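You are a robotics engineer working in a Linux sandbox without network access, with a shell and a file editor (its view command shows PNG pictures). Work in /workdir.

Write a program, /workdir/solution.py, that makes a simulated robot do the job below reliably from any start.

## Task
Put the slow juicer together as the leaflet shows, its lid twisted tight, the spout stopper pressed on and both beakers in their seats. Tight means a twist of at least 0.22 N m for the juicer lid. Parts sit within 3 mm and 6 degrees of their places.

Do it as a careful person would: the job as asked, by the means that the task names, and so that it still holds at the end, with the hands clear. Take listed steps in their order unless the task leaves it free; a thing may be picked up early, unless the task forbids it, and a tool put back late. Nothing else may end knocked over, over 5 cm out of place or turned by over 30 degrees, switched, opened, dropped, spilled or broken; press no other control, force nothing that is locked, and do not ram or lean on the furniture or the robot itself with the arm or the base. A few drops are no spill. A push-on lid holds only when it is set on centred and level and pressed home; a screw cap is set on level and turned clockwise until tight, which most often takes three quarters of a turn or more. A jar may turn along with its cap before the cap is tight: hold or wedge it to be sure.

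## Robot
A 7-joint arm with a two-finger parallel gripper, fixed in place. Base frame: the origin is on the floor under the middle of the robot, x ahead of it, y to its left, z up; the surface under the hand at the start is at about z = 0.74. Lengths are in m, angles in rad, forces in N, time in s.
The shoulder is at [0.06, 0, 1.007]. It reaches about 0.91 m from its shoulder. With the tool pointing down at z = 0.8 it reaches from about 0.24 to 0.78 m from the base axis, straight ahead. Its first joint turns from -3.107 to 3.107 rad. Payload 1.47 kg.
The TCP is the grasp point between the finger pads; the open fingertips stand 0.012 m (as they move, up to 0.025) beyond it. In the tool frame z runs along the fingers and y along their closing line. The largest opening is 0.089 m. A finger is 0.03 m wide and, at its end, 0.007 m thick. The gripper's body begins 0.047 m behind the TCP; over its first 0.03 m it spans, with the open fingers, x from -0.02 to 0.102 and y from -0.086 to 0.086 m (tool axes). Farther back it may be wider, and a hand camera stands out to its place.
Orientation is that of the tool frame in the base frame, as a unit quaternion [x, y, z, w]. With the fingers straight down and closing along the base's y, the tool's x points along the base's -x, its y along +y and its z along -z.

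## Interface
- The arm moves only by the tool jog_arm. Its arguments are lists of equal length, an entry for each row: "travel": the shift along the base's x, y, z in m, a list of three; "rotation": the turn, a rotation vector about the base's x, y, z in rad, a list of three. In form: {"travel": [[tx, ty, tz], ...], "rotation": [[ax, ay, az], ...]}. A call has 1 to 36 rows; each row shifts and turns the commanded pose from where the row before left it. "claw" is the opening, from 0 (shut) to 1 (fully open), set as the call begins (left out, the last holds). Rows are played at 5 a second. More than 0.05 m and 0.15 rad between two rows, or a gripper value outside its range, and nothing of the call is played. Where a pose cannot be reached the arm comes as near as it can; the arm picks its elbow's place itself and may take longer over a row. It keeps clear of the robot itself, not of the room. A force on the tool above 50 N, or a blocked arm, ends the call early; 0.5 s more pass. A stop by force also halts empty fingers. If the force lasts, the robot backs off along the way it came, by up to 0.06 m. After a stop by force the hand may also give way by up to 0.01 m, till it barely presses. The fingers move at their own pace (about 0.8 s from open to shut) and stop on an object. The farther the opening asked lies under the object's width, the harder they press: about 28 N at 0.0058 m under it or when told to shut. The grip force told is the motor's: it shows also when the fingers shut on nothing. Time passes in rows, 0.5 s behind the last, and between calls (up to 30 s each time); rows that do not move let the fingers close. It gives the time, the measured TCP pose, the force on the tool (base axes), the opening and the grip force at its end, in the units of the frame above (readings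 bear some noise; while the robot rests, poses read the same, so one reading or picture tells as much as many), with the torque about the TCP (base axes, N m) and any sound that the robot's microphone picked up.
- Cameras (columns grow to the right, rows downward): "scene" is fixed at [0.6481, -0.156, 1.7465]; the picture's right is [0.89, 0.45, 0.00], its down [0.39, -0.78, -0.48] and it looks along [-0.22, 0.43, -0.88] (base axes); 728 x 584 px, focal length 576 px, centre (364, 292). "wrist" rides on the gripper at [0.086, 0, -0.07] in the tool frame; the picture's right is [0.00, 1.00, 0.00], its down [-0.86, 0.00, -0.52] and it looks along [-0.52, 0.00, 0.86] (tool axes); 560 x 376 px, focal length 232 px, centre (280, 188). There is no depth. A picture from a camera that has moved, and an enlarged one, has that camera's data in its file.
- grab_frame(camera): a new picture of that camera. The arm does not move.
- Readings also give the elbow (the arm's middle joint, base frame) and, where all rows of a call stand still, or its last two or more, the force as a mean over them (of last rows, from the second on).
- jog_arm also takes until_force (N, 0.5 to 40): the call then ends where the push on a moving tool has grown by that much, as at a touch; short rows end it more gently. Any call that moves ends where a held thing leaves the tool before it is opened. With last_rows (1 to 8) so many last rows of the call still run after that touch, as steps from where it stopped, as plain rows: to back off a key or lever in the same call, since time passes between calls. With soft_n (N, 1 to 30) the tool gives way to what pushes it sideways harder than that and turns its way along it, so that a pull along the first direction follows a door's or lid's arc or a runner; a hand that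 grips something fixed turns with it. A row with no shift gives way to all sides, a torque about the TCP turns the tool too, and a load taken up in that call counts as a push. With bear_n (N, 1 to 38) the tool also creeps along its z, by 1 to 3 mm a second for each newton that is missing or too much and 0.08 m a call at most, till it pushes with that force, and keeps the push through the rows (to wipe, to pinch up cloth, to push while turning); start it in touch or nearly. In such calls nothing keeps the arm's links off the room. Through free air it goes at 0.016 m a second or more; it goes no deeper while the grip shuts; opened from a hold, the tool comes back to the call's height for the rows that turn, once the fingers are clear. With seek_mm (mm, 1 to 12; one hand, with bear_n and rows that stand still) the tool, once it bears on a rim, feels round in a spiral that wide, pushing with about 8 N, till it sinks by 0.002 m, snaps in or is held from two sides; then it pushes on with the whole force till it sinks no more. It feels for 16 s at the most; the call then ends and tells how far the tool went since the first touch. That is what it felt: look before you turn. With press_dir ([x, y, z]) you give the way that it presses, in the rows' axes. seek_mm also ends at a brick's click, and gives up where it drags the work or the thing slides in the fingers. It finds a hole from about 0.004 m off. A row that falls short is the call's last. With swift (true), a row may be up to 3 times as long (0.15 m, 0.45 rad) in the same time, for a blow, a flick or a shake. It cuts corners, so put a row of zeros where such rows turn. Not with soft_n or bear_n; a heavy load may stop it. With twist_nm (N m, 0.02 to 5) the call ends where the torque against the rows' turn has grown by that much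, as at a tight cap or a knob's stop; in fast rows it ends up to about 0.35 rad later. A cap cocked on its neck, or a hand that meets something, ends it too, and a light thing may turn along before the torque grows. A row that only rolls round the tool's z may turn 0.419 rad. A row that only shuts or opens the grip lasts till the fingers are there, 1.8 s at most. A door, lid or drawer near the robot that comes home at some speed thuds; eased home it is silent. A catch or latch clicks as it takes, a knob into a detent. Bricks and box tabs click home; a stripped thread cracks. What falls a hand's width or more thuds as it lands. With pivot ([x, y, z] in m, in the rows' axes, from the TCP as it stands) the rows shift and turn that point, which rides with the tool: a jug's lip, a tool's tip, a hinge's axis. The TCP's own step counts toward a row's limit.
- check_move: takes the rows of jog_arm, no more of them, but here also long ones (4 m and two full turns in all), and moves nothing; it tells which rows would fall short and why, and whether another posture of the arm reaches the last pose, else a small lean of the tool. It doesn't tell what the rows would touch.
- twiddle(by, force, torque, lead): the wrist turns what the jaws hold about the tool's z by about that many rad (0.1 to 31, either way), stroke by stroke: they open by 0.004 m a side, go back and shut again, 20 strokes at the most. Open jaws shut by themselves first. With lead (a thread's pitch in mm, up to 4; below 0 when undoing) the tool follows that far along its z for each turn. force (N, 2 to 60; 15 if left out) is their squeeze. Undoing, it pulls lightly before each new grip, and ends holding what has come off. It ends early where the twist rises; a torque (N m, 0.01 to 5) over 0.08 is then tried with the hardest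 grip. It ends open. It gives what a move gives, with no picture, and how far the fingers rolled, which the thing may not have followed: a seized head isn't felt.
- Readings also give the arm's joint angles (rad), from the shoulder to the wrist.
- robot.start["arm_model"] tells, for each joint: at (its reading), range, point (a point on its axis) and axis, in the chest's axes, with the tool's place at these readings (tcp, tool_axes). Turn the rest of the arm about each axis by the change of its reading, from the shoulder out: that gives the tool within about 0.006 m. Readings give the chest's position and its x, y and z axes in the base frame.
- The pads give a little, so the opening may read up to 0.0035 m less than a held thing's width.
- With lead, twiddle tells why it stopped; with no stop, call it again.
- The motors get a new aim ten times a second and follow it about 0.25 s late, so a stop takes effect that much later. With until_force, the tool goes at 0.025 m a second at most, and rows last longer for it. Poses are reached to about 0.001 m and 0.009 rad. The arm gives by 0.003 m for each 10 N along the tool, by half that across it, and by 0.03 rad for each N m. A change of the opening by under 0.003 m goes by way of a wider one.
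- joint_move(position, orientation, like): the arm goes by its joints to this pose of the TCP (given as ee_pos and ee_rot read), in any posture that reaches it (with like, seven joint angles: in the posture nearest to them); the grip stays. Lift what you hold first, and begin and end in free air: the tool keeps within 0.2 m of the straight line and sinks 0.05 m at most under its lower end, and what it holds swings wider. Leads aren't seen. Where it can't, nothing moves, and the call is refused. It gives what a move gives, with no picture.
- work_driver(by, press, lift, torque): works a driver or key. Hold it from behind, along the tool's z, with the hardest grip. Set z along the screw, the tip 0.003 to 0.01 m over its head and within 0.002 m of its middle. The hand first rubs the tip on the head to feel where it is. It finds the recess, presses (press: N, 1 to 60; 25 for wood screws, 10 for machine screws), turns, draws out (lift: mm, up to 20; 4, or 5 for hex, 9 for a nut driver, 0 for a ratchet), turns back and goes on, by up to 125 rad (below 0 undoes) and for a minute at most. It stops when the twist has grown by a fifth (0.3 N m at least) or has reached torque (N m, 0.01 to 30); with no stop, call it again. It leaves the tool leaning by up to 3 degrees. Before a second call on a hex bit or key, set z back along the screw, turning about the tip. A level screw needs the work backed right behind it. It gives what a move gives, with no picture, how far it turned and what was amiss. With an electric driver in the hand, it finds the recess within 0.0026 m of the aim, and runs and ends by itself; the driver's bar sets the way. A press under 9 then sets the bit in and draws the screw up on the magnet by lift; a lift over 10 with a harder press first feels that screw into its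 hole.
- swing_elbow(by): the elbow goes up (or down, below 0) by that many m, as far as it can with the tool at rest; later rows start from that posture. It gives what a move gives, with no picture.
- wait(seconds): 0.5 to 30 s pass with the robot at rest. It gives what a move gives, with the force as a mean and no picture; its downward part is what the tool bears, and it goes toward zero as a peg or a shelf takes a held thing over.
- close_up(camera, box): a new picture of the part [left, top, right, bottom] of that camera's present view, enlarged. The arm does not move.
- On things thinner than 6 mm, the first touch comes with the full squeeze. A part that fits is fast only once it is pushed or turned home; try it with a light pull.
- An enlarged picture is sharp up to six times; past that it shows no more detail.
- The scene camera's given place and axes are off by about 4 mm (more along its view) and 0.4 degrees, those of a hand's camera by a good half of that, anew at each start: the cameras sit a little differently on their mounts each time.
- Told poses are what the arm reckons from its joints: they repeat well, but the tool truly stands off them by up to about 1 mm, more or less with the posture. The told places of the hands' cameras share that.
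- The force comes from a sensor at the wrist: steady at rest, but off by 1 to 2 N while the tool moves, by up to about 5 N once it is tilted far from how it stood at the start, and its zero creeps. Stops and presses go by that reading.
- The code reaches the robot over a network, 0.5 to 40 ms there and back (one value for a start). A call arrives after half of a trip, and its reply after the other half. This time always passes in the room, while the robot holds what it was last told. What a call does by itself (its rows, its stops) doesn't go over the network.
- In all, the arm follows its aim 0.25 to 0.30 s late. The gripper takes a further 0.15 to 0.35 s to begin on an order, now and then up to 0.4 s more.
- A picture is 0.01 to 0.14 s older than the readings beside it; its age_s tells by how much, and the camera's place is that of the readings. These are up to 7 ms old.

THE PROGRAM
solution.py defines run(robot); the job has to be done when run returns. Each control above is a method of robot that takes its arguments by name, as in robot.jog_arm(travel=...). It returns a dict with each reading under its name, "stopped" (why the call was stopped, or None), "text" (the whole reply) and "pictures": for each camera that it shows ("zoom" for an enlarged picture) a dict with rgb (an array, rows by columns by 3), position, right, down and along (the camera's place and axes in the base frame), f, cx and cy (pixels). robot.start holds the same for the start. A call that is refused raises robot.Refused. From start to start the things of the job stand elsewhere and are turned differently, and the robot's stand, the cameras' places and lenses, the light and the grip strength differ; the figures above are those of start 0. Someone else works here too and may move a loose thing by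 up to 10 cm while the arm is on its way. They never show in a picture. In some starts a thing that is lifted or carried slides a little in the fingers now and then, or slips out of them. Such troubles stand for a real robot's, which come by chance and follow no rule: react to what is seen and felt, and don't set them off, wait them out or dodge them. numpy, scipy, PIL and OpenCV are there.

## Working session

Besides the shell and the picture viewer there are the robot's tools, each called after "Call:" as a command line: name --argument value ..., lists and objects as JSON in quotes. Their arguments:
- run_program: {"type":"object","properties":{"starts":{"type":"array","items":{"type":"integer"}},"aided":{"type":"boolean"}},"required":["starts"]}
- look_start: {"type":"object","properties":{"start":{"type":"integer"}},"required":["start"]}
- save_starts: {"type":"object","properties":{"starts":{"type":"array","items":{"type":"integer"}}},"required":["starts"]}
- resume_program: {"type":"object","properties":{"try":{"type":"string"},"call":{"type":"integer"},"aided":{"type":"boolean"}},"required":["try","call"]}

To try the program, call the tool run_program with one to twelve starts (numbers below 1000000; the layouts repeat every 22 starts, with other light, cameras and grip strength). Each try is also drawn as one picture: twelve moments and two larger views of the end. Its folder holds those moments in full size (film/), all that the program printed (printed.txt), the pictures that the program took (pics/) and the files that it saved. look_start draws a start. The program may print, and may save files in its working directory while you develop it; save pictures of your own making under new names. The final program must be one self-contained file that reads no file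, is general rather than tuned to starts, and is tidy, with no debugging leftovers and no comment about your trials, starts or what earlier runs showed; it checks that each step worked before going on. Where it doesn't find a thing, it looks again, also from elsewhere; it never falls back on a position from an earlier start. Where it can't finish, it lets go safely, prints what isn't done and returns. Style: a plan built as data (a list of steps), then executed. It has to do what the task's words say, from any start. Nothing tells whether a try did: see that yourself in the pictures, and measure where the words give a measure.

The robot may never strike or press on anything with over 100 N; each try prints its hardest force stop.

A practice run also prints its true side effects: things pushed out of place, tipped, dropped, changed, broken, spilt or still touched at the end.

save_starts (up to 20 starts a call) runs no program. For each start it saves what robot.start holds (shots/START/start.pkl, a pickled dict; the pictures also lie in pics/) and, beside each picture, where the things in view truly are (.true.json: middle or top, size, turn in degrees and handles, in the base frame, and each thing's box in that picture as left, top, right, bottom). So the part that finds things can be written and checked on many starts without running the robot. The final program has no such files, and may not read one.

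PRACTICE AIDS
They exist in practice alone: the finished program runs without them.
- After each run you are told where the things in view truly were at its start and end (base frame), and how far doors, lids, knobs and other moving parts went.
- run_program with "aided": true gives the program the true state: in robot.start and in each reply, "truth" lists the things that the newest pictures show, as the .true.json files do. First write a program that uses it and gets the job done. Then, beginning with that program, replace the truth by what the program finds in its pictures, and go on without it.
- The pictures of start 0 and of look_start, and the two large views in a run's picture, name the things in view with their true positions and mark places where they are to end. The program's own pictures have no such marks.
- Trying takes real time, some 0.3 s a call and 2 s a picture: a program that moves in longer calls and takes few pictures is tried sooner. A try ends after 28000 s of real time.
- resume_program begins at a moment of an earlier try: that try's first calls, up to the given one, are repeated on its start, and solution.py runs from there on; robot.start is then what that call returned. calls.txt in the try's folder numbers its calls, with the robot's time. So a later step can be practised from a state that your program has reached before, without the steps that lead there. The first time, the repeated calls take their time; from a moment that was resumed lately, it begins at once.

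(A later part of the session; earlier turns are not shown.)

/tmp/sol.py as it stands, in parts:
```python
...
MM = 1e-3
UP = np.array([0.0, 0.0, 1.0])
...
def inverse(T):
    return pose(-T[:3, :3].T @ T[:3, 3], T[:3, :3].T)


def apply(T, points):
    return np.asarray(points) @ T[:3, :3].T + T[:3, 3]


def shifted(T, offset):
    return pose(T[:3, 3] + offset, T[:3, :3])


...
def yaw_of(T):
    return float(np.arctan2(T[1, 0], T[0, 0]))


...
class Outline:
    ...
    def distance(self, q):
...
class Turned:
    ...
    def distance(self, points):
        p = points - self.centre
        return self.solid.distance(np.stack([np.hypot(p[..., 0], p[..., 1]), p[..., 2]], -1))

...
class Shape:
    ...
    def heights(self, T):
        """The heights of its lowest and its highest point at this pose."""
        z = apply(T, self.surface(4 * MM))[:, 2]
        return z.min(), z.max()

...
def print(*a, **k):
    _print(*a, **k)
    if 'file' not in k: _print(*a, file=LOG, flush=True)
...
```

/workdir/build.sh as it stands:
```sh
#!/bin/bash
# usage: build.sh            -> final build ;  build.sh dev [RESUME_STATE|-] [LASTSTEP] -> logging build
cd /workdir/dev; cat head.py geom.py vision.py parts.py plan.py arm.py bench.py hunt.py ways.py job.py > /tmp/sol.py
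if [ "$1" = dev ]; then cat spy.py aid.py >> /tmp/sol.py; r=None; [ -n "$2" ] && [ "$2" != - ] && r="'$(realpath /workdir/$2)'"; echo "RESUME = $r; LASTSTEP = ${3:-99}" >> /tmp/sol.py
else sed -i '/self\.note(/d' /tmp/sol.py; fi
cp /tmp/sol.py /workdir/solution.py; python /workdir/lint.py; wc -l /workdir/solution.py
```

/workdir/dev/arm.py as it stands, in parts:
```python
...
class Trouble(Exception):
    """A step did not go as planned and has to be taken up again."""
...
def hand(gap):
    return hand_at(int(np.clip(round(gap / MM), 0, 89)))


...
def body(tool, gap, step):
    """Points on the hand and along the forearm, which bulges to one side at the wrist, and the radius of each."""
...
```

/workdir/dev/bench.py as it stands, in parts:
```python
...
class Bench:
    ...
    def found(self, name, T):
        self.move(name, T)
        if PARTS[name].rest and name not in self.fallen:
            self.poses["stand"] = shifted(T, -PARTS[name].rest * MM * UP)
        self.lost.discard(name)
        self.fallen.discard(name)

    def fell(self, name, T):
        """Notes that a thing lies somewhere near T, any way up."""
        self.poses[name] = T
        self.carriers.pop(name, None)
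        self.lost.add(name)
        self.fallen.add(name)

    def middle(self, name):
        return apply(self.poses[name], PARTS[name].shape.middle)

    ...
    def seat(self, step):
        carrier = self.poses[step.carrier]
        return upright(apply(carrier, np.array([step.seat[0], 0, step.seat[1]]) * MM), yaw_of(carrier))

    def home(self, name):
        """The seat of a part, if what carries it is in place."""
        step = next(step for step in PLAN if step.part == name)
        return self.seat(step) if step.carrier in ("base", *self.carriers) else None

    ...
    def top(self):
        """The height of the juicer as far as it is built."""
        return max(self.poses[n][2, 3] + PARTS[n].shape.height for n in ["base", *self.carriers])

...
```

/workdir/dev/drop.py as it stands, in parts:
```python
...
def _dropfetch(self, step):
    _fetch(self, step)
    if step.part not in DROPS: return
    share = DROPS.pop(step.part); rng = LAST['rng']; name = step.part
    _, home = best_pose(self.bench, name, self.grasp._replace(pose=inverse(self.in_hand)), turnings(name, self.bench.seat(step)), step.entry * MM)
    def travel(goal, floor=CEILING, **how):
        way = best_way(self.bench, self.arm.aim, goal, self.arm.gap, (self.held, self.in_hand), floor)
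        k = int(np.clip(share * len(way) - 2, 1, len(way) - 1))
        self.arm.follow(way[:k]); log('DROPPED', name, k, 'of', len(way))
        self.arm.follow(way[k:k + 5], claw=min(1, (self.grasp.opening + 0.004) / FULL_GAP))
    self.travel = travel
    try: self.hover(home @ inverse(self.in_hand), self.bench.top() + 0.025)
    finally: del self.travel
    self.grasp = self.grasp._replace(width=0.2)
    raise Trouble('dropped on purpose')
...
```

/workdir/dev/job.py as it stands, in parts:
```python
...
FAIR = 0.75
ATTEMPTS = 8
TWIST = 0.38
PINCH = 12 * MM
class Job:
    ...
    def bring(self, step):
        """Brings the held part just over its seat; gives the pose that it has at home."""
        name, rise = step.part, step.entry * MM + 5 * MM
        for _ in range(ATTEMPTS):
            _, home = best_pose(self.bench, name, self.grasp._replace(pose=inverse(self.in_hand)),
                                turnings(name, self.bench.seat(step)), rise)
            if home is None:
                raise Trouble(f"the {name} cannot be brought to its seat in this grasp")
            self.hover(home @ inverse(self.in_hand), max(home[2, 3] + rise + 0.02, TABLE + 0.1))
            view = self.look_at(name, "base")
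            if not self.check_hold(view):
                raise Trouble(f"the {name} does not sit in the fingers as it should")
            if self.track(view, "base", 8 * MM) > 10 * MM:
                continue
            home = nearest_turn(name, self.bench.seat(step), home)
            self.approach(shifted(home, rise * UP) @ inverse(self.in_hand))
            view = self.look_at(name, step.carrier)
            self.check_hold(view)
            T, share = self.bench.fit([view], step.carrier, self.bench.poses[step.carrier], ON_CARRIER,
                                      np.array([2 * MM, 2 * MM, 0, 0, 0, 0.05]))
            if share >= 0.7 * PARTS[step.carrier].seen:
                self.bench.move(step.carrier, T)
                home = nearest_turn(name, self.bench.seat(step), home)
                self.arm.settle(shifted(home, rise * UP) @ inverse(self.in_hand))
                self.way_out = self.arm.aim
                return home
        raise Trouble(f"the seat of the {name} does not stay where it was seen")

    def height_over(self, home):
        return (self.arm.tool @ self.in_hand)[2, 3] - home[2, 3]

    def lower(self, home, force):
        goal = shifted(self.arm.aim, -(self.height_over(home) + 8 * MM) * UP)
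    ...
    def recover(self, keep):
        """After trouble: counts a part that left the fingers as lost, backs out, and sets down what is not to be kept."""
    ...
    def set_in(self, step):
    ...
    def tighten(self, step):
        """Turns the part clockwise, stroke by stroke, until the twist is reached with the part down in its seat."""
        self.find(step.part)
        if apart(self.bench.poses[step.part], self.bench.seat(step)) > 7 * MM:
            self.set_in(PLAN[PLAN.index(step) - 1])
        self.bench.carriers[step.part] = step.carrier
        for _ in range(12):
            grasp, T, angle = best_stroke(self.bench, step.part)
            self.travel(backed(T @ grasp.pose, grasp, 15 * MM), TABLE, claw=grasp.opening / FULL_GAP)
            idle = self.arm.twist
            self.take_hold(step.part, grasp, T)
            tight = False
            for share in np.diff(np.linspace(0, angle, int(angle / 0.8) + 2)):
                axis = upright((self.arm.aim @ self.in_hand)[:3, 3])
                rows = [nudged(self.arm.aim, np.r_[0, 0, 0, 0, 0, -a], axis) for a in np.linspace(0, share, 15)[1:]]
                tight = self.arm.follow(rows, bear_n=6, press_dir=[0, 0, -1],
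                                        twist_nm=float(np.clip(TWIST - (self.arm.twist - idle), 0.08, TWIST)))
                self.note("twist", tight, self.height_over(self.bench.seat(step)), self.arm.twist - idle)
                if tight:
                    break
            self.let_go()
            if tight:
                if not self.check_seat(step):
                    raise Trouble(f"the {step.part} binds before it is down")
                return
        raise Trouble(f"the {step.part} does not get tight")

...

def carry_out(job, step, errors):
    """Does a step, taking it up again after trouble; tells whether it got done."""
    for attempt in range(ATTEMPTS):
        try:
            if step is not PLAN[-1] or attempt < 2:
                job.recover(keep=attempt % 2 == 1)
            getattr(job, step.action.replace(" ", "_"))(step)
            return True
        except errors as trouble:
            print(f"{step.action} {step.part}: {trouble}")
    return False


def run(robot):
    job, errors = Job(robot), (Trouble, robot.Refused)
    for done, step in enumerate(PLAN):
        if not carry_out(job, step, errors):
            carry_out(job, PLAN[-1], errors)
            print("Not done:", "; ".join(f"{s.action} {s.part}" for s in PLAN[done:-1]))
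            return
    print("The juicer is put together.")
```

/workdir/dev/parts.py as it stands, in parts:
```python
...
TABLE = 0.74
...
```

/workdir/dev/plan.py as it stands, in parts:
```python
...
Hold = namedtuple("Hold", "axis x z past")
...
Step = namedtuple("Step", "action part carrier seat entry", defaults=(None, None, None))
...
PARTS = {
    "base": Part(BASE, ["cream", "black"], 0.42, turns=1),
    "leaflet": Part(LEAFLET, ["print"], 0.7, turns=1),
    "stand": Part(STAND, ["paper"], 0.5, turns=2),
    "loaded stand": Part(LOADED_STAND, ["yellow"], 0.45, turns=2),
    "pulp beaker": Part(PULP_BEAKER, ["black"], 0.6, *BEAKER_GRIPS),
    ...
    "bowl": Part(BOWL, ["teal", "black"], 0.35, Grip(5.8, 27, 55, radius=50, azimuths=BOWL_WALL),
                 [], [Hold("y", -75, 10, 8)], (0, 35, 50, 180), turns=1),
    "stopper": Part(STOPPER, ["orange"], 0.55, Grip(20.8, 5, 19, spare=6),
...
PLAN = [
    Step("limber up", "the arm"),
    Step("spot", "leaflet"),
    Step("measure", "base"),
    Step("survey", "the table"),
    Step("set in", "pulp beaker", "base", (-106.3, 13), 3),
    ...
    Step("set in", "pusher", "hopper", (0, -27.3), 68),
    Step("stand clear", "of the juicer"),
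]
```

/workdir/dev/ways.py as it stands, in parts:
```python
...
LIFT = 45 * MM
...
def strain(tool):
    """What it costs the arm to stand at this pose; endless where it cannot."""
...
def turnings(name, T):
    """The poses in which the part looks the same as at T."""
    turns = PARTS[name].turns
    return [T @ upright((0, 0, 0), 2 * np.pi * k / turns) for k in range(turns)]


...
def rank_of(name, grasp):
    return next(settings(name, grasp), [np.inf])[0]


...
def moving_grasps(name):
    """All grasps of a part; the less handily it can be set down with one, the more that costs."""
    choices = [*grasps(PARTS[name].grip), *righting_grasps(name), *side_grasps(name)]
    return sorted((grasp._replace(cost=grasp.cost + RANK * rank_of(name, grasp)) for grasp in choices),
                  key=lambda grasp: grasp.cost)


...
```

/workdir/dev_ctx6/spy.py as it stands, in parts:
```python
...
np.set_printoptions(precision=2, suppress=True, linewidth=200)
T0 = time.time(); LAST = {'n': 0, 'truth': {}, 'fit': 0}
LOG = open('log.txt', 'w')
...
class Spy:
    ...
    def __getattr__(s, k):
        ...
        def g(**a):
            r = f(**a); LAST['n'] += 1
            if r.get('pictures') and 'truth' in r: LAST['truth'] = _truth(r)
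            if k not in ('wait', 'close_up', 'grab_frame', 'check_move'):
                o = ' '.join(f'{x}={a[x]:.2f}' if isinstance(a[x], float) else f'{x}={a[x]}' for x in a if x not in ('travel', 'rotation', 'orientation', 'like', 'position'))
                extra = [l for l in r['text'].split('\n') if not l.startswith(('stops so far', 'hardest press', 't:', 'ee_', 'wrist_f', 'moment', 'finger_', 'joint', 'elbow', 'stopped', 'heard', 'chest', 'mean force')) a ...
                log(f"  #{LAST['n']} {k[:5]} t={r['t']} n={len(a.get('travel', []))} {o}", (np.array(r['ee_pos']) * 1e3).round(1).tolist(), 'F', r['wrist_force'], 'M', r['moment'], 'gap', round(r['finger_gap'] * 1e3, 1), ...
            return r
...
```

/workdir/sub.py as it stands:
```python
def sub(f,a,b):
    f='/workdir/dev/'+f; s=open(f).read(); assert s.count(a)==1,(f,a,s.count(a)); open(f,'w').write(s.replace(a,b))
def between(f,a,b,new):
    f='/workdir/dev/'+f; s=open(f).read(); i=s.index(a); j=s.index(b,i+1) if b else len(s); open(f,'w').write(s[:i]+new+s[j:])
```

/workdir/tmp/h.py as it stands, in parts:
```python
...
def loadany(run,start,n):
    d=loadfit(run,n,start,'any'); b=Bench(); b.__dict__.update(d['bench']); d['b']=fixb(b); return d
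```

```bash
cd /workdir; cat dev/head.py dev/arm.py dev/hunt.py
```

```text
from collections import namedtuple
from copy import copy
from functools import lru_cache
from itertools import product
from operator import itemgetter

import cv2
import numpy as np
from scipy.ndimage import maximum_filter1d
from scipy.spatial.transform import Rotation

# ---------------------------------------------------------------- hand and arm

SHOULDER = np.array([0.06, 0.0, 1.007])
UPPER_ARM, FOREARM = 0.2977, 0.3512
FULL_GAP = 0.089
PAD_HALF_WIDTH = 15.5 * MM
DOWN = np.diag([1.0, -1.0, -1.0])

PALM = (Laid(Prism([(-21, -47), (21, -47), (38, -153), (-38, -153)], -52, 52), pose(R=turn([np.pi / 2, 0, 0]))),
        tube(0, 40, -250, -153), block(76, 108, -13, 13, -96, -62, clear=True),
        block(36, 80, -5, 5, -124, -85, clear=True),
        block(-56, -33, -20, 20, -117, -77))


class Trouble(Exception):
    """A step did not go as planned and has to be taken up again."""


def fingertip(gap):
    """How far the fingertips stand beyond the TCP at this opening."""
    return (np.sqrt(55 ** 2 - (gap / MM / 2 - 8.9) ** 2) - 30) * MM


@lru_cache(None)
def hand_at(gap_mm):
    h, t = gap_mm / 2, fingertip(gap_mm * MM) / MM
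    swing = np.arcsin(35.5 / 55) - np.arcsin((h - 8.9) / 55)
    y, z = 35 + 52 * np.cos(swing) - 22 * np.sin(swing), -90 + 52 * np.sin(swing) + 22 * np.cos(swing)
    outlines = [([(h, t), (h + 7, t), (h + 7, t - 38), (h, t - 38)], 15.5),
                ([(h + 7, t - 7), (h + 14, t - 7), (h + 16, t - 38), (h + 7, t - 38)], 13),
                ([(h + 3, t - 38), (h + 18, t - 38), (y, z + 3), (y, z - 5), (35, -90), (14, -75)], 14)]
    return Shape(*PALM, *(slab([(side * a, b) for a, b in corners], half)
                          for corners, half in outlines for side in (1, -1)))


def hand(gap):
    return hand_at(int(np.clip(round(gap / MM), 0, 89)))


def bearing(point):
    return float(np.arctan2(point[1] - SHOULDER[1], point[0] - SHOULDER[0]))


def span(point):
    return float(np.hypot(point[0] - SHOULDER[0], point[1] - SHOULDER[1]))


Posture = namedtuple("Posture", "elbow wrist forearm stretch swivel bend roll")


def posture(T):
    """How the arm stands, elbow up, with its tool at T."""
    z = T[:3, 2]
    flange = T[:3, 3] - 0.247 * z - SHOULDER
    forearm = flange
    for _ in range(5):
        out = unit(forearm - (forearm @ z) * z)
        wrist = flange - 0.076 * out
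        stretch = np.linalg.norm(wrist)
        d = np.clip(stretch, 0.1, UPPER_ARM + FOREARM - 1e-4)
        level = unit(wrist * [1, 1, 0])
        slope = np.arcsin(wrist[2] / stretch) - np.arccos((FOREARM ** 2 + d ** 2 - UPPER_ARM ** 2) / (2 * FOREARM * d))
        forearm = np.cos(slope - 0.2225) * level + np.sin(slope - 0.2225) * UP
    elbow = wrist - FOREARM * (np.cos(slope) * level + np.sin(slope) * UP)
    side = np.cross(UP, level)
    swivel = np.arctan2(z @ side, z @ np.cross(side, forearm))
    return Posture(elbow + SHOULDER, wrist + SHOULDER, forearm, stretch, swivel, np.arccos(forearm @ z),
                   np.arctan2(out @ T[:3, 1] * -1, out @ T[:3, 0]))


def reachable(T):
    arm = posture(T)
    return 0.2 < arm.stretch < 0.64 and abs(arm.swivel) < 2.1 and 0.22 < arm.bend < 2.7 and abs(arm.roll) < 2.85


def polar(T):
    """A tool pose as bearing, distance and height, with its lean and roll as seen along that bearing."""
    angle = bearing(T[:3, 3])
    R = turn([0, 0, -angle]) @ T[:3, :3] @ DOWN
    lean = unit(np.cross(UP, R[:, 2])) * np.arccos(np.clip(R[2, 2], -1, 1))
    return np.array([angle, span(T[:3, 3]), T[2, 3], lean[0], lean[1], yaw_of(turn(-lean) @ R)])


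def from_polar(angle, distance, height, lean_x=0.0, lean_y=0.0, roll=0.0):
    position = [SHOULDER[0] + distance * np.cos(angle), SHOULDER[1] + distance * np.sin(angle), height]
    return pose(position, turn([0, 0, angle]) @ turn([lean_x, lean_y, 0]) @ turn([0, 0, roll]) @ DOWN)


def sweep(corners, step=0.04, twist=0.125):
    """Tool poses along a way through polar corners, starting and ending gently."""
    corners = np.array(corners)
    legs = np.diff(corners, axis=0)
    shift = np.linalg.norm(np.c_[legs[:, 0] * np.maximum(corners[1:, 1], corners[:-1, 1]), legs[:, 1:3]], axis=1)
    spin = np.hypot(legs[:, 0] + legs[:, 5], np.linalg.norm(legs[:, 3:5], axis=1))
    poses = []
    for start, leg, rows in zip(corners, legs, np.maximum(shift / step, spin / twist)):
        if rows > 0.003:
            pace = np.r_[0.5, np.ones(int(np.ceil(rows - 1))), 0.5] if rows > 1 else np.ones(1)
            poses += [from_polar(*(start + share * leg)) for share in np.cumsum(pace) / pace.sum()]
    return poses


def within_reach(T, height=None, distance=np.inf):
    """T at this height and no farther out than this, drawn in until the arm can reach it."""
    place = polar(T)
    place[1:3] = min(place[1], distance), place[2] if height is None else height
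    while place[1] > 0.3 and posture(from_polar(*place)).stretch > 0.63:
        place[1] -= 5 * MM
    return from_polar(*place)


def body(tool, gap, step):
    """Points on the hand and along the forearm, which bulges to one side at the wrist, and the radius of each."""
    arm, skin, back = posture(tool), hand(gap).surface(step), np.linspace(0, 0.34, 9)
    bulge = arm.wrist + 0.055 * unit(np.cross(tool[:3, 2], arm.forearm))
    links = np.r_[np.linspace(apply(tool, [0, 0, -0.247]), arm.wrist, 3), bulge - np.outer(back[:3], arm.forearm),
                  arm.wrist - np.outer(back, arm.forearm)]
    return np.r_[apply(tool, skin), links], np.r_[2 * MM * (skin[:, 2] < -45 * MM), np.full(6, 0.055), 0.055 + back / 8]


class Arm:
    """Moves the tool along given poses and takes the hand camera's pictures."""

    def __init__(self, robot):
        self.robot = robot
        self.reading = robot.start
        self.correction = np.eye(4)
        self.offsets = []
        self.heard = ""
        self.rested = True
        self.wide = View(robot.start["pictures"]["wrist"])
        self.align(self.wide)
        self.aim = self.tool

    def told(self):
        return pose(self.reading["ee_pos"], Rotation.from_quat(self.reading["ee_rot"]).as_matrix())

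    def align(self, view):
        """Keeps the readings of the tool's pose in step with the finer ones that come with pictures."""
        self.tool, told = view.tool, self.told()
        self.offsets.append(np.r_[view.tool[:3, 3] - told[:3, 3], rotvec(view.tool[:3, :3] @ told[:3, :3].T)])

    def take(self, reading, aim):
        """Takes in a reply. The joints stick a little, so the commanded pose is trusted more than one reading."""
        self.reading, self.rested = reading, False
        self.heard += " " + str(reading.get("heard") or "")
        offset, told = np.median(self.offsets, 0), self.told()
        self.tool = pose(told[:3, 3] + offset[:3], turn(offset[3:]) @ told[:3, :3])
        sound = not reading["stopped"] and apart(aim, self.tool) < 2.5 * MM
        self.aim = between(aim, self.tool, 0.3) if sound else self.tool

    @property
    def gap(self):
        return self.reading["finger_gap"]

    @property
    def twist(self):
        return self.reading["moment"][2]

    def follow(self, poses, **how):
        """Plays the poses as rows; tells whether they ended at the force or the twist that was asked for."""
        for first in range(0, len(poses), 36):
            rows = [self.aim, *poses[first:first + 36]]
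            self.take(self.robot.jog_arm(
                travel=[(b - a)[:3, 3].tolist() for a, b in zip(rows, rows[1:])],
                rotation=[rotvec(b[:3, :3] @ a[:3, :3].T).round(9).tolist() for a, b in zip(rows, rows[1:])],
                **how), rows[-1])
            if self.reading["stopped"]:
                if "asked" not in self.reading["stopped"]:
                    raise Trouble(self.reading["stopped"].split(";")[0])
                return True
            if "bear_n" not in how and (apart(rows[-1], self.tool) > 8 * MM or angle_between(rows[-1], self.tool) > 0.08):
                raise Trouble("the arm fell short of its goal")
        return False

    def raise_elbow(self):
        """The elbow drifts aside as the arm moves; this brings it back to where the ways were planned with it."""
        if self.reading["elbow"][2] < posture(self.aim).elbow[2] - 5 * MM:
            self.take(self.robot.swing_elbow(by=0.3), self.aim)

    def line(self, goal, step=0.02, **how):
        rows = int(max(apart(self.aim, goal) / step, angle_between(self.aim, goal) / 0.08)) + 1
        return self.follow([between(self.aim, goal, (k + 1) / rows) for k in range(rows)], **how)

    def settle(self, goal):
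        """Goes to a goal close by; a small bob frees the joints as long as the tool stands beside it."""
        self.line(goal, 0.01)
        for _ in range(3):
            if np.linalg.norm((self.tool - goal)[:2, 3]) > 0.45 * MM:
                self.follow([shifted(goal, 4 * MM * UP), goal])

    def claw(self, gap):
        self.follow([self.aim], claw=float(np.clip(gap / FULL_GAP, 0, 1)))

    def overview(self):
        return View(self.robot.grab_frame(camera="scene")["pictures"]["scene"])

    def look(self, points=None):
        """A picture of the hand's camera, enlarged round these points if there are any."""
        if not self.rested:
            self.take(self.robot.wait(seconds=0.5), self.aim)
            self.rested = True
        if points is None:
            picture = self.robot.grab_frame(camera="wrist")["pictures"]["wrist"]
        else:
            whole = self.wide.size
            pixels = self.wide.project(points, self.tool @ CAMERA_MOUNT @ self.correction)
            low, high = (np.clip(p, 0, whole) for p in (pixels.min(0), pixels.max(0)))
            size = whole * np.clip(np.max((high - low + 16) / whole), 0.2, 1)
            corner = np.clip((low + high - size) / 2, 0, whole - size)
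            box = [int(round(c)) for c in (*corner, *(corner + size))]
            picture = self.robot.close_up(camera="wrist", box=box)["pictures"]["zoom"]
        view = View(picture, self.correction)
        self.align(view)
        view.hand = [(hand(self.gap), view.tool)]
        return view

# ---------------------------------------------------------------- looking for things by their colour

# Brightness, red over green and blue over green (logarithms) beside the table's own, and how much each varies.
COLOURS = {
    "table": ((0, 0, 0), (0.17, 0.028, 0.022)),
    "floor": ((-0.05, 0.33, -0.35), (0.25, 0.06, 0.07)),
    "teal": ((-0.33, 0, -0.09), (0.2, 0.045, 0.04)),
    "black": ((-1.1, 0.06, -0.03), (0.35, 0.09, 0.08)),
    "green": ((-0.4, -0.26, -0.6), (0.4, 0.12, 0.22)),
    "yellow": ((-0.1, 0.27, -0.95), (0.4, 0.1, 0.35)),
    "red": ((-0.35, 0.9, -0.08), (0.4, 0.25, 0.1)),
    "orange": ((-0.15, 0.7, -0.65), (0.3, 0.15, 0.2)),
    "brown": ((-0.6, 0.46, -0.35), (0.3, 0.1, 0.1)),
    "cream": ((0.25, 0.18, -0.25), (0.35, 0.05, 0.07)),
    "paper": ((0.2, 0.16, -0.16), (0.35, 0.04, 0.04)),
}
MERIT = itemgetter(0)
COMPASS = np.array(arc(1, 0, 337.5, 15))


@lru_cache(3)
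def colour_maps(view):
    """For each colour, how well every pixel agrees with it. The table is the bluest large surface in view."""
    logs = np.log(cv2.GaussianBlur(view.rgb, (0, 0), 0.7) + 6)
    marks = np.dstack([logs.mean(2), logs[..., 0] - logs[..., 1], logs[..., 2] - logs[..., 1]])
    blueness = cv2.blur(marks[..., 2] - marks[..., 1], (5, 5))
    blue = np.float32(blueness > np.percentile(blueness, 92) - 0.08)[..., None]
    marks -= np.median(marks[blue[..., 0] > 0], 0)
    marks -= cv2.blur(marks * blue, (121, 121)) / (cv2.blur(blue, (121, 121))[..., None] + 0.02)
    agree = {name: (1 + np.sum(((marks - np.float32(mean)) / np.float32(spread)) ** 2, 2) / 6) ** -4
             for name, (mean, spread) in COLOURS.items()}
    maps = {name: np.float32(a / (a + agree["floor"] + agree["table"] * (name != "table") + 0.03)) for name, a in agree.items()}
    paper = cv2.blur(maps["paper"], (15, 15))
    ink = (cv2.blur(marks[..., 0], (7, 7)) - marks[..., 0] > 0.05) & (maps["table"] < 0.2)
    maps["print"] = np.minimum(cv2.blur(np.float32(ink), (15, 15)) / 0.08, 1) * (paper > 0.5)
    return maps


def table_edge(view):
    """The corners of the table top, as far as the view shows it."""
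    blue = cv2.morphologyEx(np.uint8(colour_maps(view)["table"] > 0.6), cv2.MORPH_OPEN, np.ones((9, 9)))
    outline = max(cv2.findContours(blue, cv2.RETR_EXTERNAL, cv2.CHAIN_APPROX_SIMPLE)[0], key=cv2.contourArea)
    pixels = cv2.convexHull(outline)[:, 0]
    rays = np.c_[(pixels - view.centre) / view.f, np.ones(len(pixels))] @ view.camera[:3, :3].T
    return np.float32(view.eye + rays * (TABLE - view.eye[2]) / rays[:, 2:])[:, :2].copy()


def unexplained(view, bench, name):
    """The colour maps without the hand and the known things that share a colour with this one."""
    maps, known = dict(colour_maps(view)), np.zeros(view.rgb.shape[:2], np.uint8)
    alike = [(PARTS[other].shape, T) for other, T in bench.poses.items()
             if other != name and other not in bench.lost and set(PARTS[other].colours) & set(PARTS[name].colours)]
    for shape, T in alike + view.hand:
        for solid in shape.solids:
            points = apply(T, solid.surface(5 * MM))
            points = points[(points - view.eye) @ view.camera[:3, 2] > 0.03]
            if len(points) > 2:
                cv2.fillConvexPoly(known, cv2.convexHull(np.int32(view.project(points))), 1)
    for colour in PARTS[name].colours:
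        maps[colour] = np.where(cv2.dilate(known, np.ones((3, 3))), np.minimum(maps[colour], 0.2), maps[colour])
    return maps


def projected(view, poses, points):
    return view.project(points @ poses[:, :3, :3].transpose(0, 2, 1) + poses[:, None, :3, 3])


def filling(view, maps, part, poses):
    """How well the colours within the part's outline agree with the view, at each of these poses."""
    patches = (projected(view, poses, solid.surface(part.shape.radius / 4)) for solid in part.shape.solids)
    shares = [np.mean(sample(maps[colour], patch) * view.contains(patch), 1)
              for colour, patch in zip(part.colours, patches)]
    return np.prod(shares, 0) ** (1 / len(shares))


def likeness(view, maps, part, poses, margin, aloft):
    """The like, less where its colours go on outside the outline or no table shows there."""
    outline = projected(view, poses, part.shape.surface(part.shape.radius / 4))
    round_it = np.take_along_axis(outline, (outline @ COMPASS.T).argmax(1)[..., None], 1)
    round_it = round_it + COMPASS * (2 + margin * view.scale(poses[:, :3, 3]))[:, None, None]
    alike = np.max([sample(maps[colour], round_it) for colour in part.colours], 0).mean(1)
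    on_table = np.minimum(0.2 + aloft + 2 * sample(maps["table"], round_it).mean(1), 1)
    return filling(view, maps, part, poses) * (1 - alike) * on_table


def scores_of(view, maps, part, poses, margin, aloft=False):
    return np.concatenate([likeness(view, maps, part, chunk, margin, aloft)
                           for chunk in np.array_split(poses, len(poses) // 2000 + 1)])


def candidates(view, bench, name):
    """The poses on the table for which the view's colours speak most."""
    part, fallen = PARTS[name], name in bench.fallen
    maps = unexplained(view, bench, name) if fallen else colour_maps(view)
    step = max(3 * MM, part.shape.radius / (6 if fallen else 9))
    x, y = np.meshgrid(np.arange(-0.3, 1.0, step), np.arange(-0.3, 1.0, step))
    feet = np.c_[x.ravel(), y.ravel(), np.full(x.size, TABLE + (not fallen) * part.rest * MM)]
    middles = feet + part.shape.middle[2] * UP
    pixels = view.project(middles).reshape(*x.shape, 2)
    size = int(part.shape.radius * view.f / (view.eye[2] - TABLE)) + 3
    keep = (view.contains(pixels) & (sample(cv2.blur(maps[part.colours[0]], (size, size)), pixels) > 0.1)
            & (sample(cv2.blur(maps["table"], (4 * size, 4 * size)), pixels) > (0.1 if size > 30 else 0.25))).ravel()
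    keep[keep] = [bench.margin(foot) > -0.03 for foot in feet[keep]]
    for shape, T in view.hand + bench.things("stand", *bench.riders(name)):
        local = apply(inverse(T), middles[keep])
        keep[keep] = (shape.distance(local) > 0) & ~shape.hides(local, apply(inverse(T), view.eye), 0)
    attitudes = []
    for tilt in part.tilts if fallen else [0]:
        turns = 1 if tilt % 180 else part.turns
        yaws = np.arange(0, 2 * np.pi / turns, max(1.5 * step, 8 * MM) / part.shape.radius) if turns < 24 else [0]
        attitudes += [upright((0, 0, 0), yaw) @ part.shape.lying(tilt) for yaw in yaws]
    poses = np.tile(attitudes, (keep.sum(), 1, 1))
    poses[:, :3, 3] += np.repeat(feet[keep], len(attitudes), 0)
    if name == "leaflet":
        poses = poses[np.sum(poses[:, :2, 1] * unit(poses[:, :2, 3]), 1) > 0.7]
    if not len(poses):
        return []
    scores = scores_of(view, maps, part, poses, step)
    marks = poses[:, :2, 3] + poses[:, :2, :3] @ (part.shape.half if name == "leaflet" else part.shape.middle)
    remote = np.linalg.norm(marks - bench.middle(name)[:2], axis=1) if fallen and name in bench.poses else 0
    best = peaks(marks, scores - 0.5 * remote, min(part.shape.radius, 0.07), 12 if name == "leaflet" else 3)
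    return [poses[i] for i in best if scores[i] > (0.3 if fallen else 0.42)]


def outlines(views, bench, name, middle, spread):
    """Poses near a point, any way up, whose outlines agree best with the colours in the views, if they agree at all."""
    part, dice = PARTS[name], np.random.default_rng(0)
    shape, maps = part.shape, [unexplained(view, bench, name) for view in views]
    skin = shape.surface(shape.radius / 5) - shape.middle
    R = Rotation.random(12000, random_state=0).as_matrix()
    centres = middle + spread * dice.uniform(-1, 1, (len(R), 3))
    for noise, kept in ((0.25, 150), (0.12, 80), (0.06, 40), (0, 5)):
        centres[:, 2] = np.maximum(centres[:, 2], TABLE - (R[:, 2] @ skin.T).min(1))
        poses = np.tile(np.eye(4), (len(R), 1, 1))
        poses[:, :3, :3], poses[:, :3, 3] = R, centres - R @ shape.middle
        scores = np.mean([scores_of(view, m, part, poses, 3 * MM, aloft=True) for view, m in zip(views, maps)], 0)
        marks = np.c_[centres / shape.radius, R[:, :, 2], R[:, :, 0] * (part.turns < 24)]
        best = peaks(marks, scores, 0.35, kept)
        again = np.repeat(best, 4000 // kept)
        R = turn(noise * dice.normal(size=(len(again), 3))) @ R[again]
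        centres = centres[again] + 0.6 * noise * shape.radius * dice.normal(size=(len(again), 3))
    return [poses[i] for i in best if scores[i] > 0.25]


def laid_down(shape, T, tilt):
    """T with its axis brought to this tilt and its lowest point on the table."""
    hinge = unit(np.cross(UP, T[:3, 2] + 1e-6))
    T = nudged(T, np.r_[0, 0, 0, hinge * (tilt - lean_of(T))], pose(apply(T, shape.middle)))
    return shifted(T, (TABLE - shape.heights(T)[0]) * UP)


def any_pose(views, bench, name, middle, spread, hint):
    """The pose near a point, any way up, that the views speak for most, after how well they bear it out."""
    part, shape = PARTS[name], PARTS[name].shape
    over_end = nudged(np.eye(4), np.r_[0, 0, 0, np.pi, 0, 0], pose(shape.middle))

    def resting(T):
        return min(np.radians(part.tilts), key=lambda tilt: abs(tilt - lean_of(T)))

    def improved(T, spans, own=True):
        frame = T @ pose(shape.middle) if own else pose(apply(T, shape.middle))
        T, _ = bench.fit(views, name, T, ANY_WAY_UP, spans, frame)
        share = np.mean([refine([view], shape, T, T, ON_CARRIER / 2)[1] for view in views])
        colour = np.mean([filling(view, maps, part, T[None]) for view, maps in zip(views, colours)])
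        merit = 0 if bench.is_taken(name, T) else min(share / (0.8 * part.seen), colour / 0.25)
        length = sum(len(view.trace(shape, T)[0]) for view in views)
        return (share - 0.35 * part.seen) * length * min(merit, 1), merit, T

    fits, freely = [], np.array([5 * MM, 5 * MM, 5 * MM, 0.12, 0.12, 0])
    colours = [colour_maps(view) for view in views]
    for T in (guess @ way for guess in outlines(views, bench, name, middle, spread) for way in (np.eye(4), over_end)):
        fits.append(improved(T, freely))
        if shape.heights(T)[0] < TABLE + 0.01:
            T = laid_down(shape, T, resting(T))
            fits.append(improved(T, np.array([7 * MM, 7 * MM, 3 * MM, 0, 0, 0.2]), own=False))
    if hint is not None:
        fits += [improved(shifted(hint, rise * UP), 2.5 * freely) for rise in (0, 0.02, 0.04)]
    if not fits:
        return 0, None
    if part.turns == 1:
        T = max(fits, key=MERIT)[2]
        fits += [improved(T @ way @ upright((0, 0, 0), yaw), np.array([3 * MM, 3 * MM, 3 * MM, 0, 0, 0.2]))
                 for way in (np.eye(4), over_end) for yaw in np.arange(16) * np.pi / 8]
    _, merit, T = max(*fits, improved(max(fits, key=MERIT)[2], freely), key=MERIT)
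    if part.reversible and T[:3, 2] @ (UP + 0.5 * unit(SHOULDER - T[:3, 3]) * [1, 1, 0]) < 0:
        T = T @ over_end
    if not standing(T) and (part.turns == 24 or abs(T[2, 1]) < 0.15):
        T = T @ upright((0, 0, 0), np.arctan2(-T[2, 1], -T[2, 0]))
    if shape.heights(T)[0] < TABLE + 3.5 * MM:
        T = laid_down(shape, T, resting(T) if abs(resting(T) - lean_of(T)) < 0.06 else lean_of(T))
    return merit, T
```

```bash
cd /workdir; cat tmp/h.py tmp/mv.py tmp/why.py; cat lg.sh c.sh lint.py sub.py; ./build.sh
```

```text
exec(open('/workdir/tmp/pl.py').read().split("if __name__")[0])
def fixb(b):
    b.tried={n:[] for n in PARTS}; return b
def loadany(run,start,n):
    d=loadfit(run,n,start,'any'); b=Bench(); b.__dict__.update(d['bench']); d['b']=fixb(b); return d
exec(open('/workdir/tmp/why.py').read().split("if __name__")[0])
def show(b,name,tag=''):
    for it in range(4):
        t=time.time(); g,T=best_grasp(b,name,moving_grasps(name)); t1=time.time()-t
        if g is None: print(tag,name,'no grasp',f'{t1:.1f}s'); return
        tool=T@g.pose
        try: spot=best_spot(b,name,g)
        except Trouble as e: print(e); return
        print(tag,name,f'tilt {np.degrees(lean_of(b.poses[name])):.0f} cost {g.cost:.1f} w {g.width*1e3:.1f} pitch {np.degrees(np.arccos(-tool[2,2])):.0f} -> tilt {np.degrees(lean_of(spot)):.0f} pitch {np.degrees(np.arccos(-(spot@g.pose)[2,2])):.0f} at',spot[:2,3],f'{t1:.1f}s {time.time()-t-t1:.1f}s')
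        b.poses[name]=spot; tag='     '
        if g.cost<RANK or name=='bowl': return
if __name__=='__main__':
  for n,p in PARTS.items():
    if p.grip: t=time.time(); G=moving_grasps(n); S=list(side_grasps(n)); print(n,len(G),len(S),sorted({round(g.width*1e3) for g in S}),f'{time.time()-t:.1f}s')
  for a in sys.argv[1:]:
    b,name=case(*map(int,a.split('_'))); show(b,name,a)
exec(open('/workdir/tmp/h.py').read())
import collections
def case(r,s,n):
    d=loadany(r,s,n); b=d['b']; name=d['name']; b.found(name,d['T2']); return b,name
if __name__=='__main__':
  for a in sys.argv[1:]:
    r,s,n=map(int,a.split('_')); b,name=case(r,s,n); why=collections.Counter()
    for g in [*grasps(PARTS[name].grip),*righting_grasps(name)]:
        for T in turnings(name,b.poses[name]):
            tool=T@g.pose
            if hand(g.opening).heights(tool)[0]<=TABLE: continue
            if not np.isfinite(max(strain(tool),strain(shifted(tool,LIFT*UP)))): why['strain']+=1; continue
            pts,rad=body(tool,g.opening,5*MM)
            hit=[o for o in b.poses if o!=name and (PARTS[o].shape.distance(apply(inverse(b.poses[o]),pts))-rad).min()<1*MM]
            why[str(hit)+f' set{setting(name,g)[0]}'+(' low' if (pts[:,2]-rad).min()<TABLE+.5*MM else '')]+=1
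    print(a,name,(b.middle(name)*1e3).round(),'axis',b.poses[name][:3,2],dict(why))
#!/bin/bash
# lg.sh run_start (e.g. 15_7) [from-pattern] [count] [width]: compact log
f=/workdir/runs/$(printf %03d ${1%_*})_start${1#*_}/log.txt
if [ -n "$2" ]; then grep -A${3:-30} -m1 -- "$2" $f | cut -c1-${4:-210}; else grep -E "^[^ ]|fit|STOP|XTRA|HEARD|^    |wide" $f | cut -c1-150; fi
#!/bin/bash
# filter: compact log lines
grep -vE "^  wide|^--" | sed -E 's/jog_a //; s/ M \[[^]]*\]//; s/q37 [-0-9.]+ [-0-9.]+//; s/the force on the tool changed.*/touch/; s/ [0-9.]+s err/ err/; s/press_dir=\[0, 0, -1\] //; s/,//g; s/ +/ /g' | cut -c1-${1:-140}
import ast,sys,builtins
t=ast.parse(open('/workdir/solution.py').read())
top={n.name for n in t.body if isinstance(n,(ast.FunctionDef,ast.ClassDef))}
G=set(top)|set(dir(builtins))
for n in t.body:
    for x in ast.walk(n):
        if isinstance(n,(ast.Assign,)) and isinstance(x,ast.Name) and isinstance(x.ctx,ast.Store): G.add(x.id)
        if isinstance(x,ast.alias): G.add((x.asname or x.name).split('.')[0])
def funcs(b):
    for n in b:
        if isinstance(n,ast.FunctionDef): yield n
        if isinstance(n,ast.ClassDef): yield from funcs(n.body)
for f in funcs(t.body):
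    loc={x.arg for x in ast.walk(f) if isinstance(x,ast.arg)}|{x.id for x in ast.walk(f) if isinstance(x,ast.Name) and isinstance(x.ctx,ast.Store)}
    inner={x.name for x in ast.walk(f) if isinstance(x,(ast.FunctionDef,ast.ExceptHandler)) and x is not f}
    called={x.func.id for x in ast.walk(f) if isinstance(x,ast.Call) and isinstance(x.func,ast.Name)}
    for s in loc&called&top: print('SHADOW',f.name,s)
    for x in ast.walk(f):
        if isinstance(x,ast.Name) and isinstance(x.ctx,ast.Load) and x.id not in loc|G|inner: print('UNDEFINED',f.name,x.id)
def sub(f,a,b):
    f='/workdir/dev/'+f; s=open(f).read(); assert s.count(a)==1,(f,a,s.count(a)); open(f,'w').write(s.replace(a,b))
def between(f,a,b,new):
    f='/workdir/dev/'+f; s=open(f).read(); i=s.index(a); j=s.index(b,i+1) if b else len(s); open(f,'w').write(s[:i]+new+s[j:])
1876 /workdir/solution.py
```

```bash
cd /workdir; cat > tmp/why.py <<'E'
exec(open('/workdir/tmp/h.py').read())
import collections
def case(r,s,n):
    d=loadany(r,s,n); b=d['b']; name=d['name']; b.found(name,d['T2']); return b,name
if __name__=='__main__':
  for a in sys.argv[1:]:
    r,s,n=map(int,a.split('_')); b,name=case(r,s,n); why=collections.Counter()
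    for g in moving_grasps(name):
        for T in turnings(name,b.poses[name]):
            tool=T@g.pose
            if tool[2,2]>=-0.3: continue
            if hand(g.opening).heights(tool)[0]<=TABLE: why['table']+=1; continue
            if not np.isfinite(max(strain(tool),strain(shifted(tool,LIFT*UP)))): why['strain']+=1; continue
            pts,rad=body(tool,g.opening,5*MM)
            hit=[o for o in b.poses if o!=name and (PARTS[o].shape.distance(apply(inverse(b.poses[o]),pts))-rad).min()<1*MM]
            why[str(hit)+f' rank{rank_of(name,g)} w{g.width*1e3:.0f}'+(' low' if (pts[:,2]-rad).min()<TABLE+.5*MM else '')]+=1
    print(a,name,(b.middle(name)*1e3).round(),'axis',b.poses[name][:3,2].round(2),'base',b.poses['base'][:2,3].round(3),np.degrees(yaw_of(b.poses['base'])).round(),dict(why))
E
time python tmp/why.py 22_44_100 22_32_76; cat dev/parts.py
```

```text
22_44_100 gate [262. 493. 742.] axis [ 0.65 -0.76  0.  ] base [0.41 0.48] 143.0 {"['base', 'bowl'] rank0 w26": 5, "['base', 'bowl', 'stand'] rank0 w26": 1, 'strain': 3, "['base', 'sieve', 'bowl', 'juice beaker'] rank0 w26": 2, "['base', 'sieve', 'juice beaker'] rank0 w26": 4, "['sieve', 'bowl', 'juice beaker'] rank0 w36": 2, 'table': 54}
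22_32_76 bowl [360. 503. 774.] axis [ 0.14  0.03 -0.99] base [0.54 0.48] 150.0 {'strain': 4, "['juice beaker', 'sieve'] rank3 w34": 4, "['base', 'juice beaker', 'sieve'] rank3 w34": 2}
# ---------------------------------------------------------------- the things (sizes in mm)

TABLE = 0.74


def arc(radius, start, end, count, centre=(0, 0)):
    return [(centre[0] + radius * np.cos(t), centre[1] + radius * np.sin(t))
            for t in np.radians(np.linspace(start, end, count + 1))]


def mirrored(corners):
    return [(x, -y) for x, y in corners[::-1]]


def tube(inner, outer, bottom, top, **look):
    return Turned([(inner, bottom), (outer, bottom), (outer, top), (inner, top)], **look)


def beaker(**look):
    return Shape(Turned([(0, 0), (31.7, 0), (36, 80), (33, 80), (29, 4), (0, 4)], **look))


PLATE = arc(43, 0, 90, 4, (108.3, 20.4)) + arc(30.6, 90, 180, 4, (-120.7, 32.8))
COLLAR = arc(61.3, 13.7, 159.9, 8) + arc(53.7, 159.9, 13.7, 8)
BASE = Shape(tube(0, 61.2, 13, 115.5), Prism(PLATE + mirrored(PLATE), 3, 13), tube(0, 5.7, 115.5, 151),
             Prism(COLLAR, 115.5, 123.6), Prism(mirrored(COLLAR), 115.5, 123.6),
             tube(33.3, 36.6, 12.8, 13.1, x=106.3), tube(33.3, 36.6, 12.8, 13.1, x=-106.3),
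             tube(0, 50, 0, 3, drawn=False))
PULP_BEAKER = beaker()
JUICE_BEAKER = beaker(clear=True)
SIEVE = Shape(Turned([(0, 0), (20, 0), (28, 19), (38, 19), (38, 21.2), (29.4, 21.2), (29.4, 31), (26.3, 31),
                      (26.3, 21), (18.3, 1.5), (0, 1.5)]))
BOWL = Shape(Turned([(0, 0), (52.6, 0), (53, 55), (49.7, 55), (49.2, 5.3), (0, 5.3)], clear=True),
             block(-83.8, -51.7, -16.6, 16.6, 0, 19.7), tube(6.8, 9.7, 5.3, 19),
             block(-89.8, -83.8, 13.6, 16.8, 0, 21.5), block(-89.8, -83.8, -16.8, -13.6, 0, 21.5),
             block(-93.7, -89.8, 9.3, 16.8, 0, 21.5), block(-93.7, -89.8, -16.8, -9.3, 0, 21.5),
             block(50, 97.8, -11.3, 11.3, 0, 15.8, clear=True), tube(0, 5.4, 15.8, 26, x=85.9))
STOPPER = Shape(Turned([(0, 11), (7.3, 11), (7.3, 0), (10.4, 0), (10.4, 19), (9.2, 20), (0, 20)]),
                Turned([(9, 10.5), (10.4, 11), (9, 11.5)]))
GATE = Shape(block(-2, 2, -13, 13, 0, 36))
STAND = Shape(block(3, 20, -20, 20, 0, 13), block(-20, -3, -20, 20, 0, 13), block(-3, 3, -20, 20, 0, 4, drawn=False))
LOADED_STAND = Shape(*GATE.solids, *(Laid(solid, pose((0, 0, -4 * MM))) for solid in STAND.solids))
RING = Shape(tube(10.5, 16, 0, 12))
CAGE = Shape(tube(43, 47, 55, 66), tube(37.8, 47, 0, 6))
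BASKET = Shape(tube(37.4, 40.7, 62.5, 82), Turned([(18, 0), (29.6, 0), (30.2, 4), (18, 4)]),
               Turned([(27, 2), (29.9, 2), (38.7, 64), (36, 64)]))
AUGER = Shape(Turned([(0, 52), (18, 52), (22.4, 58.4), (8.7, 66.3), (8.7, 82.9), (7.4, 84.2), (0, 84.2)]),
              Turned([(0, 0), (19.5, 0), (22, 56), (0, 56)]),
              Turned([(0, 5), (25, 5), (30, 49), (22.3, 53), (22.3, 58), (0, 58)], drawn=False))
LID = Shape(Turned([(0, 0), (57, 0), (57, 12), (53.5, 12), (53.5, 62.8), (20, 62.8), (20, 100), (16, 100),
                    (16, 59.5), (0, 59.5)], clear=True))
HOPPER = Shape(Turned([(20.3, 0), (24.2, 0), (24.2, 15), (45, 40), (42, 40), (21.5, 17.4), (15.7, 17.4),
                       (15.7, 14.5), (20.3, 14.5)]))
PUSHER = Shape(Turned([(0, 0), (13, 0), (14.4, 1.5), (14.4, 45.4), (19, 45.4), (19, 48), (10.9, 48), (10.9, 84),
                       (9, 86), (0, 86)]))
LEAFLET = Shape(slab([(-95, 0), (-94, 0), (57, 263), (56, 264)], 212, drawn=False),
                slab([(-95, 0), (95, 0), (56.7, 264)], 212))
real	0m1.133s
user	0m1.339s
sys	0m0.083s
```

```bash
cd /workdir; cat > tmp/ed7.py <<'E'
from sub import *
sub('plan.py','[], [Hold("y", -75, 10, 8)], (0, 35, 50, 180), turns=1),','[], [Hold("y", -75, 10, 8), Hold("y", 80, 8, 8)], (0, 35, 50, 180), turns=1),')
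sub('plan.py','''    Step("stand clear", "of the juicer"),
]
''','''    Step("stand clear", "of the juicer"),
]


def seating(name):
    """The step that brings a part to its seat."""
    return next(step for step in PLAN if step.part == name)
''')
sub('bench.py','        step = next(step for step in PLAN if step.part == name)\n','        step = seating(name)\n')
sub('job.py','self.set_in(PLAN[PLAN.index(step) - 1])','self.set_in(seating(step.part))')
sub('job.py','''                return home
        raise Trouble(f"the seat of the {name} does not stay where it was seen")
''','''                return home
            missed += 1
            if missed == 3 and step.carrier in self.bench.carriers:
                self.bench.fell(step.carrier, self.bench.poses[step.carrier])
                break
        raise Trouble(f"the seat of the {name} does not stay where it was seen")
''')
sub('job.py','''        name, rise = step.part, step.entry * MM + 5 * MM
        for _ in range(ATTEMPTS):
            _, home''','''        name, rise, missed = step.part, step.entry * MM + 5 * MM, 0
        for _ in range(ATTEMPTS):
            _, home''')
between('job.py','def carry_out','def run','''def carry_out(job, step, errors):
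    """Does a step and tells whether it got done. After trouble it starts again, with its carrier if that has come off."""
    began = job.arm.time
    for attempt in range(ATTEMPTS):
        if job.arm.time > began + PATIENCE:
            break
        upset = step.carrier in job.bench.fallen
        try:
            if step is not PLAN[-1] or attempt < 2:
                job.recover(keep=attempt % 2 == 1 and not upset)
            if upset and not carry_out(job, seating(step.carrier), errors):
                break
            getattr(job, step.action.replace(" ", "_"))(step)
            return True
        except errors as trouble:
            print(f"{step.action} {step.part}: {trouble}")
    return False


''')
sub('job.py','ATTEMPTS = 8\n','ATTEMPTS = 10\nPATIENCE = 1200\n')
sub('arm.py','''    @property
    def twist(self):''','''    @property
    def time(self):
        return self.reading["t"]

    @property
    def twist(self):''')
sub('drop.py',"self.bench.top() + 0.025)","max(home[2, 3] + step.entry * MM + 0.025, TABLE + 0.1))")
sub('spy.py',"            r = f(**a); LAST['n'] += 1\n","            if time.time() - T0 > CAP: raise SystemError('real-time cap')\n            r = f(**a); LAST['n'] += 1\n")
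sub('spy.py',"T0 = time.time();","CAP = 2700; T0 = time.time();")
E
PYTHONPATH=. python tmp/ed7.py; ./build.sh dev; grep -h "^==" runs/021_start15/log.txt | tail -3; grep -h real runs/021_start*/printed.txt; python tmp/mv.py 22_32_76 | tail -4
```

```text
1989 /workdir/solution.py
== 16 set in hopper call 314 561.6 608
== 17 set in pusher call 358 648.2 729
== 18 stand clear of the juicer call 380 684.8 764
real 766
real 532
real 339
real 710
real 1000
real 750
real 703
real 674
lid 55 10 [40] 0.2s
hopper 41 18 [48] 0.2s
pusher 86 54 [22, 29, 34, 38] 0.2s
22_32_76 bowl tilt 172 cost 98.0 w 22.6 pitch 8 -> tilt 180 pitch 0 at [0.15 0.7 ] 0.3s 14.9s
```

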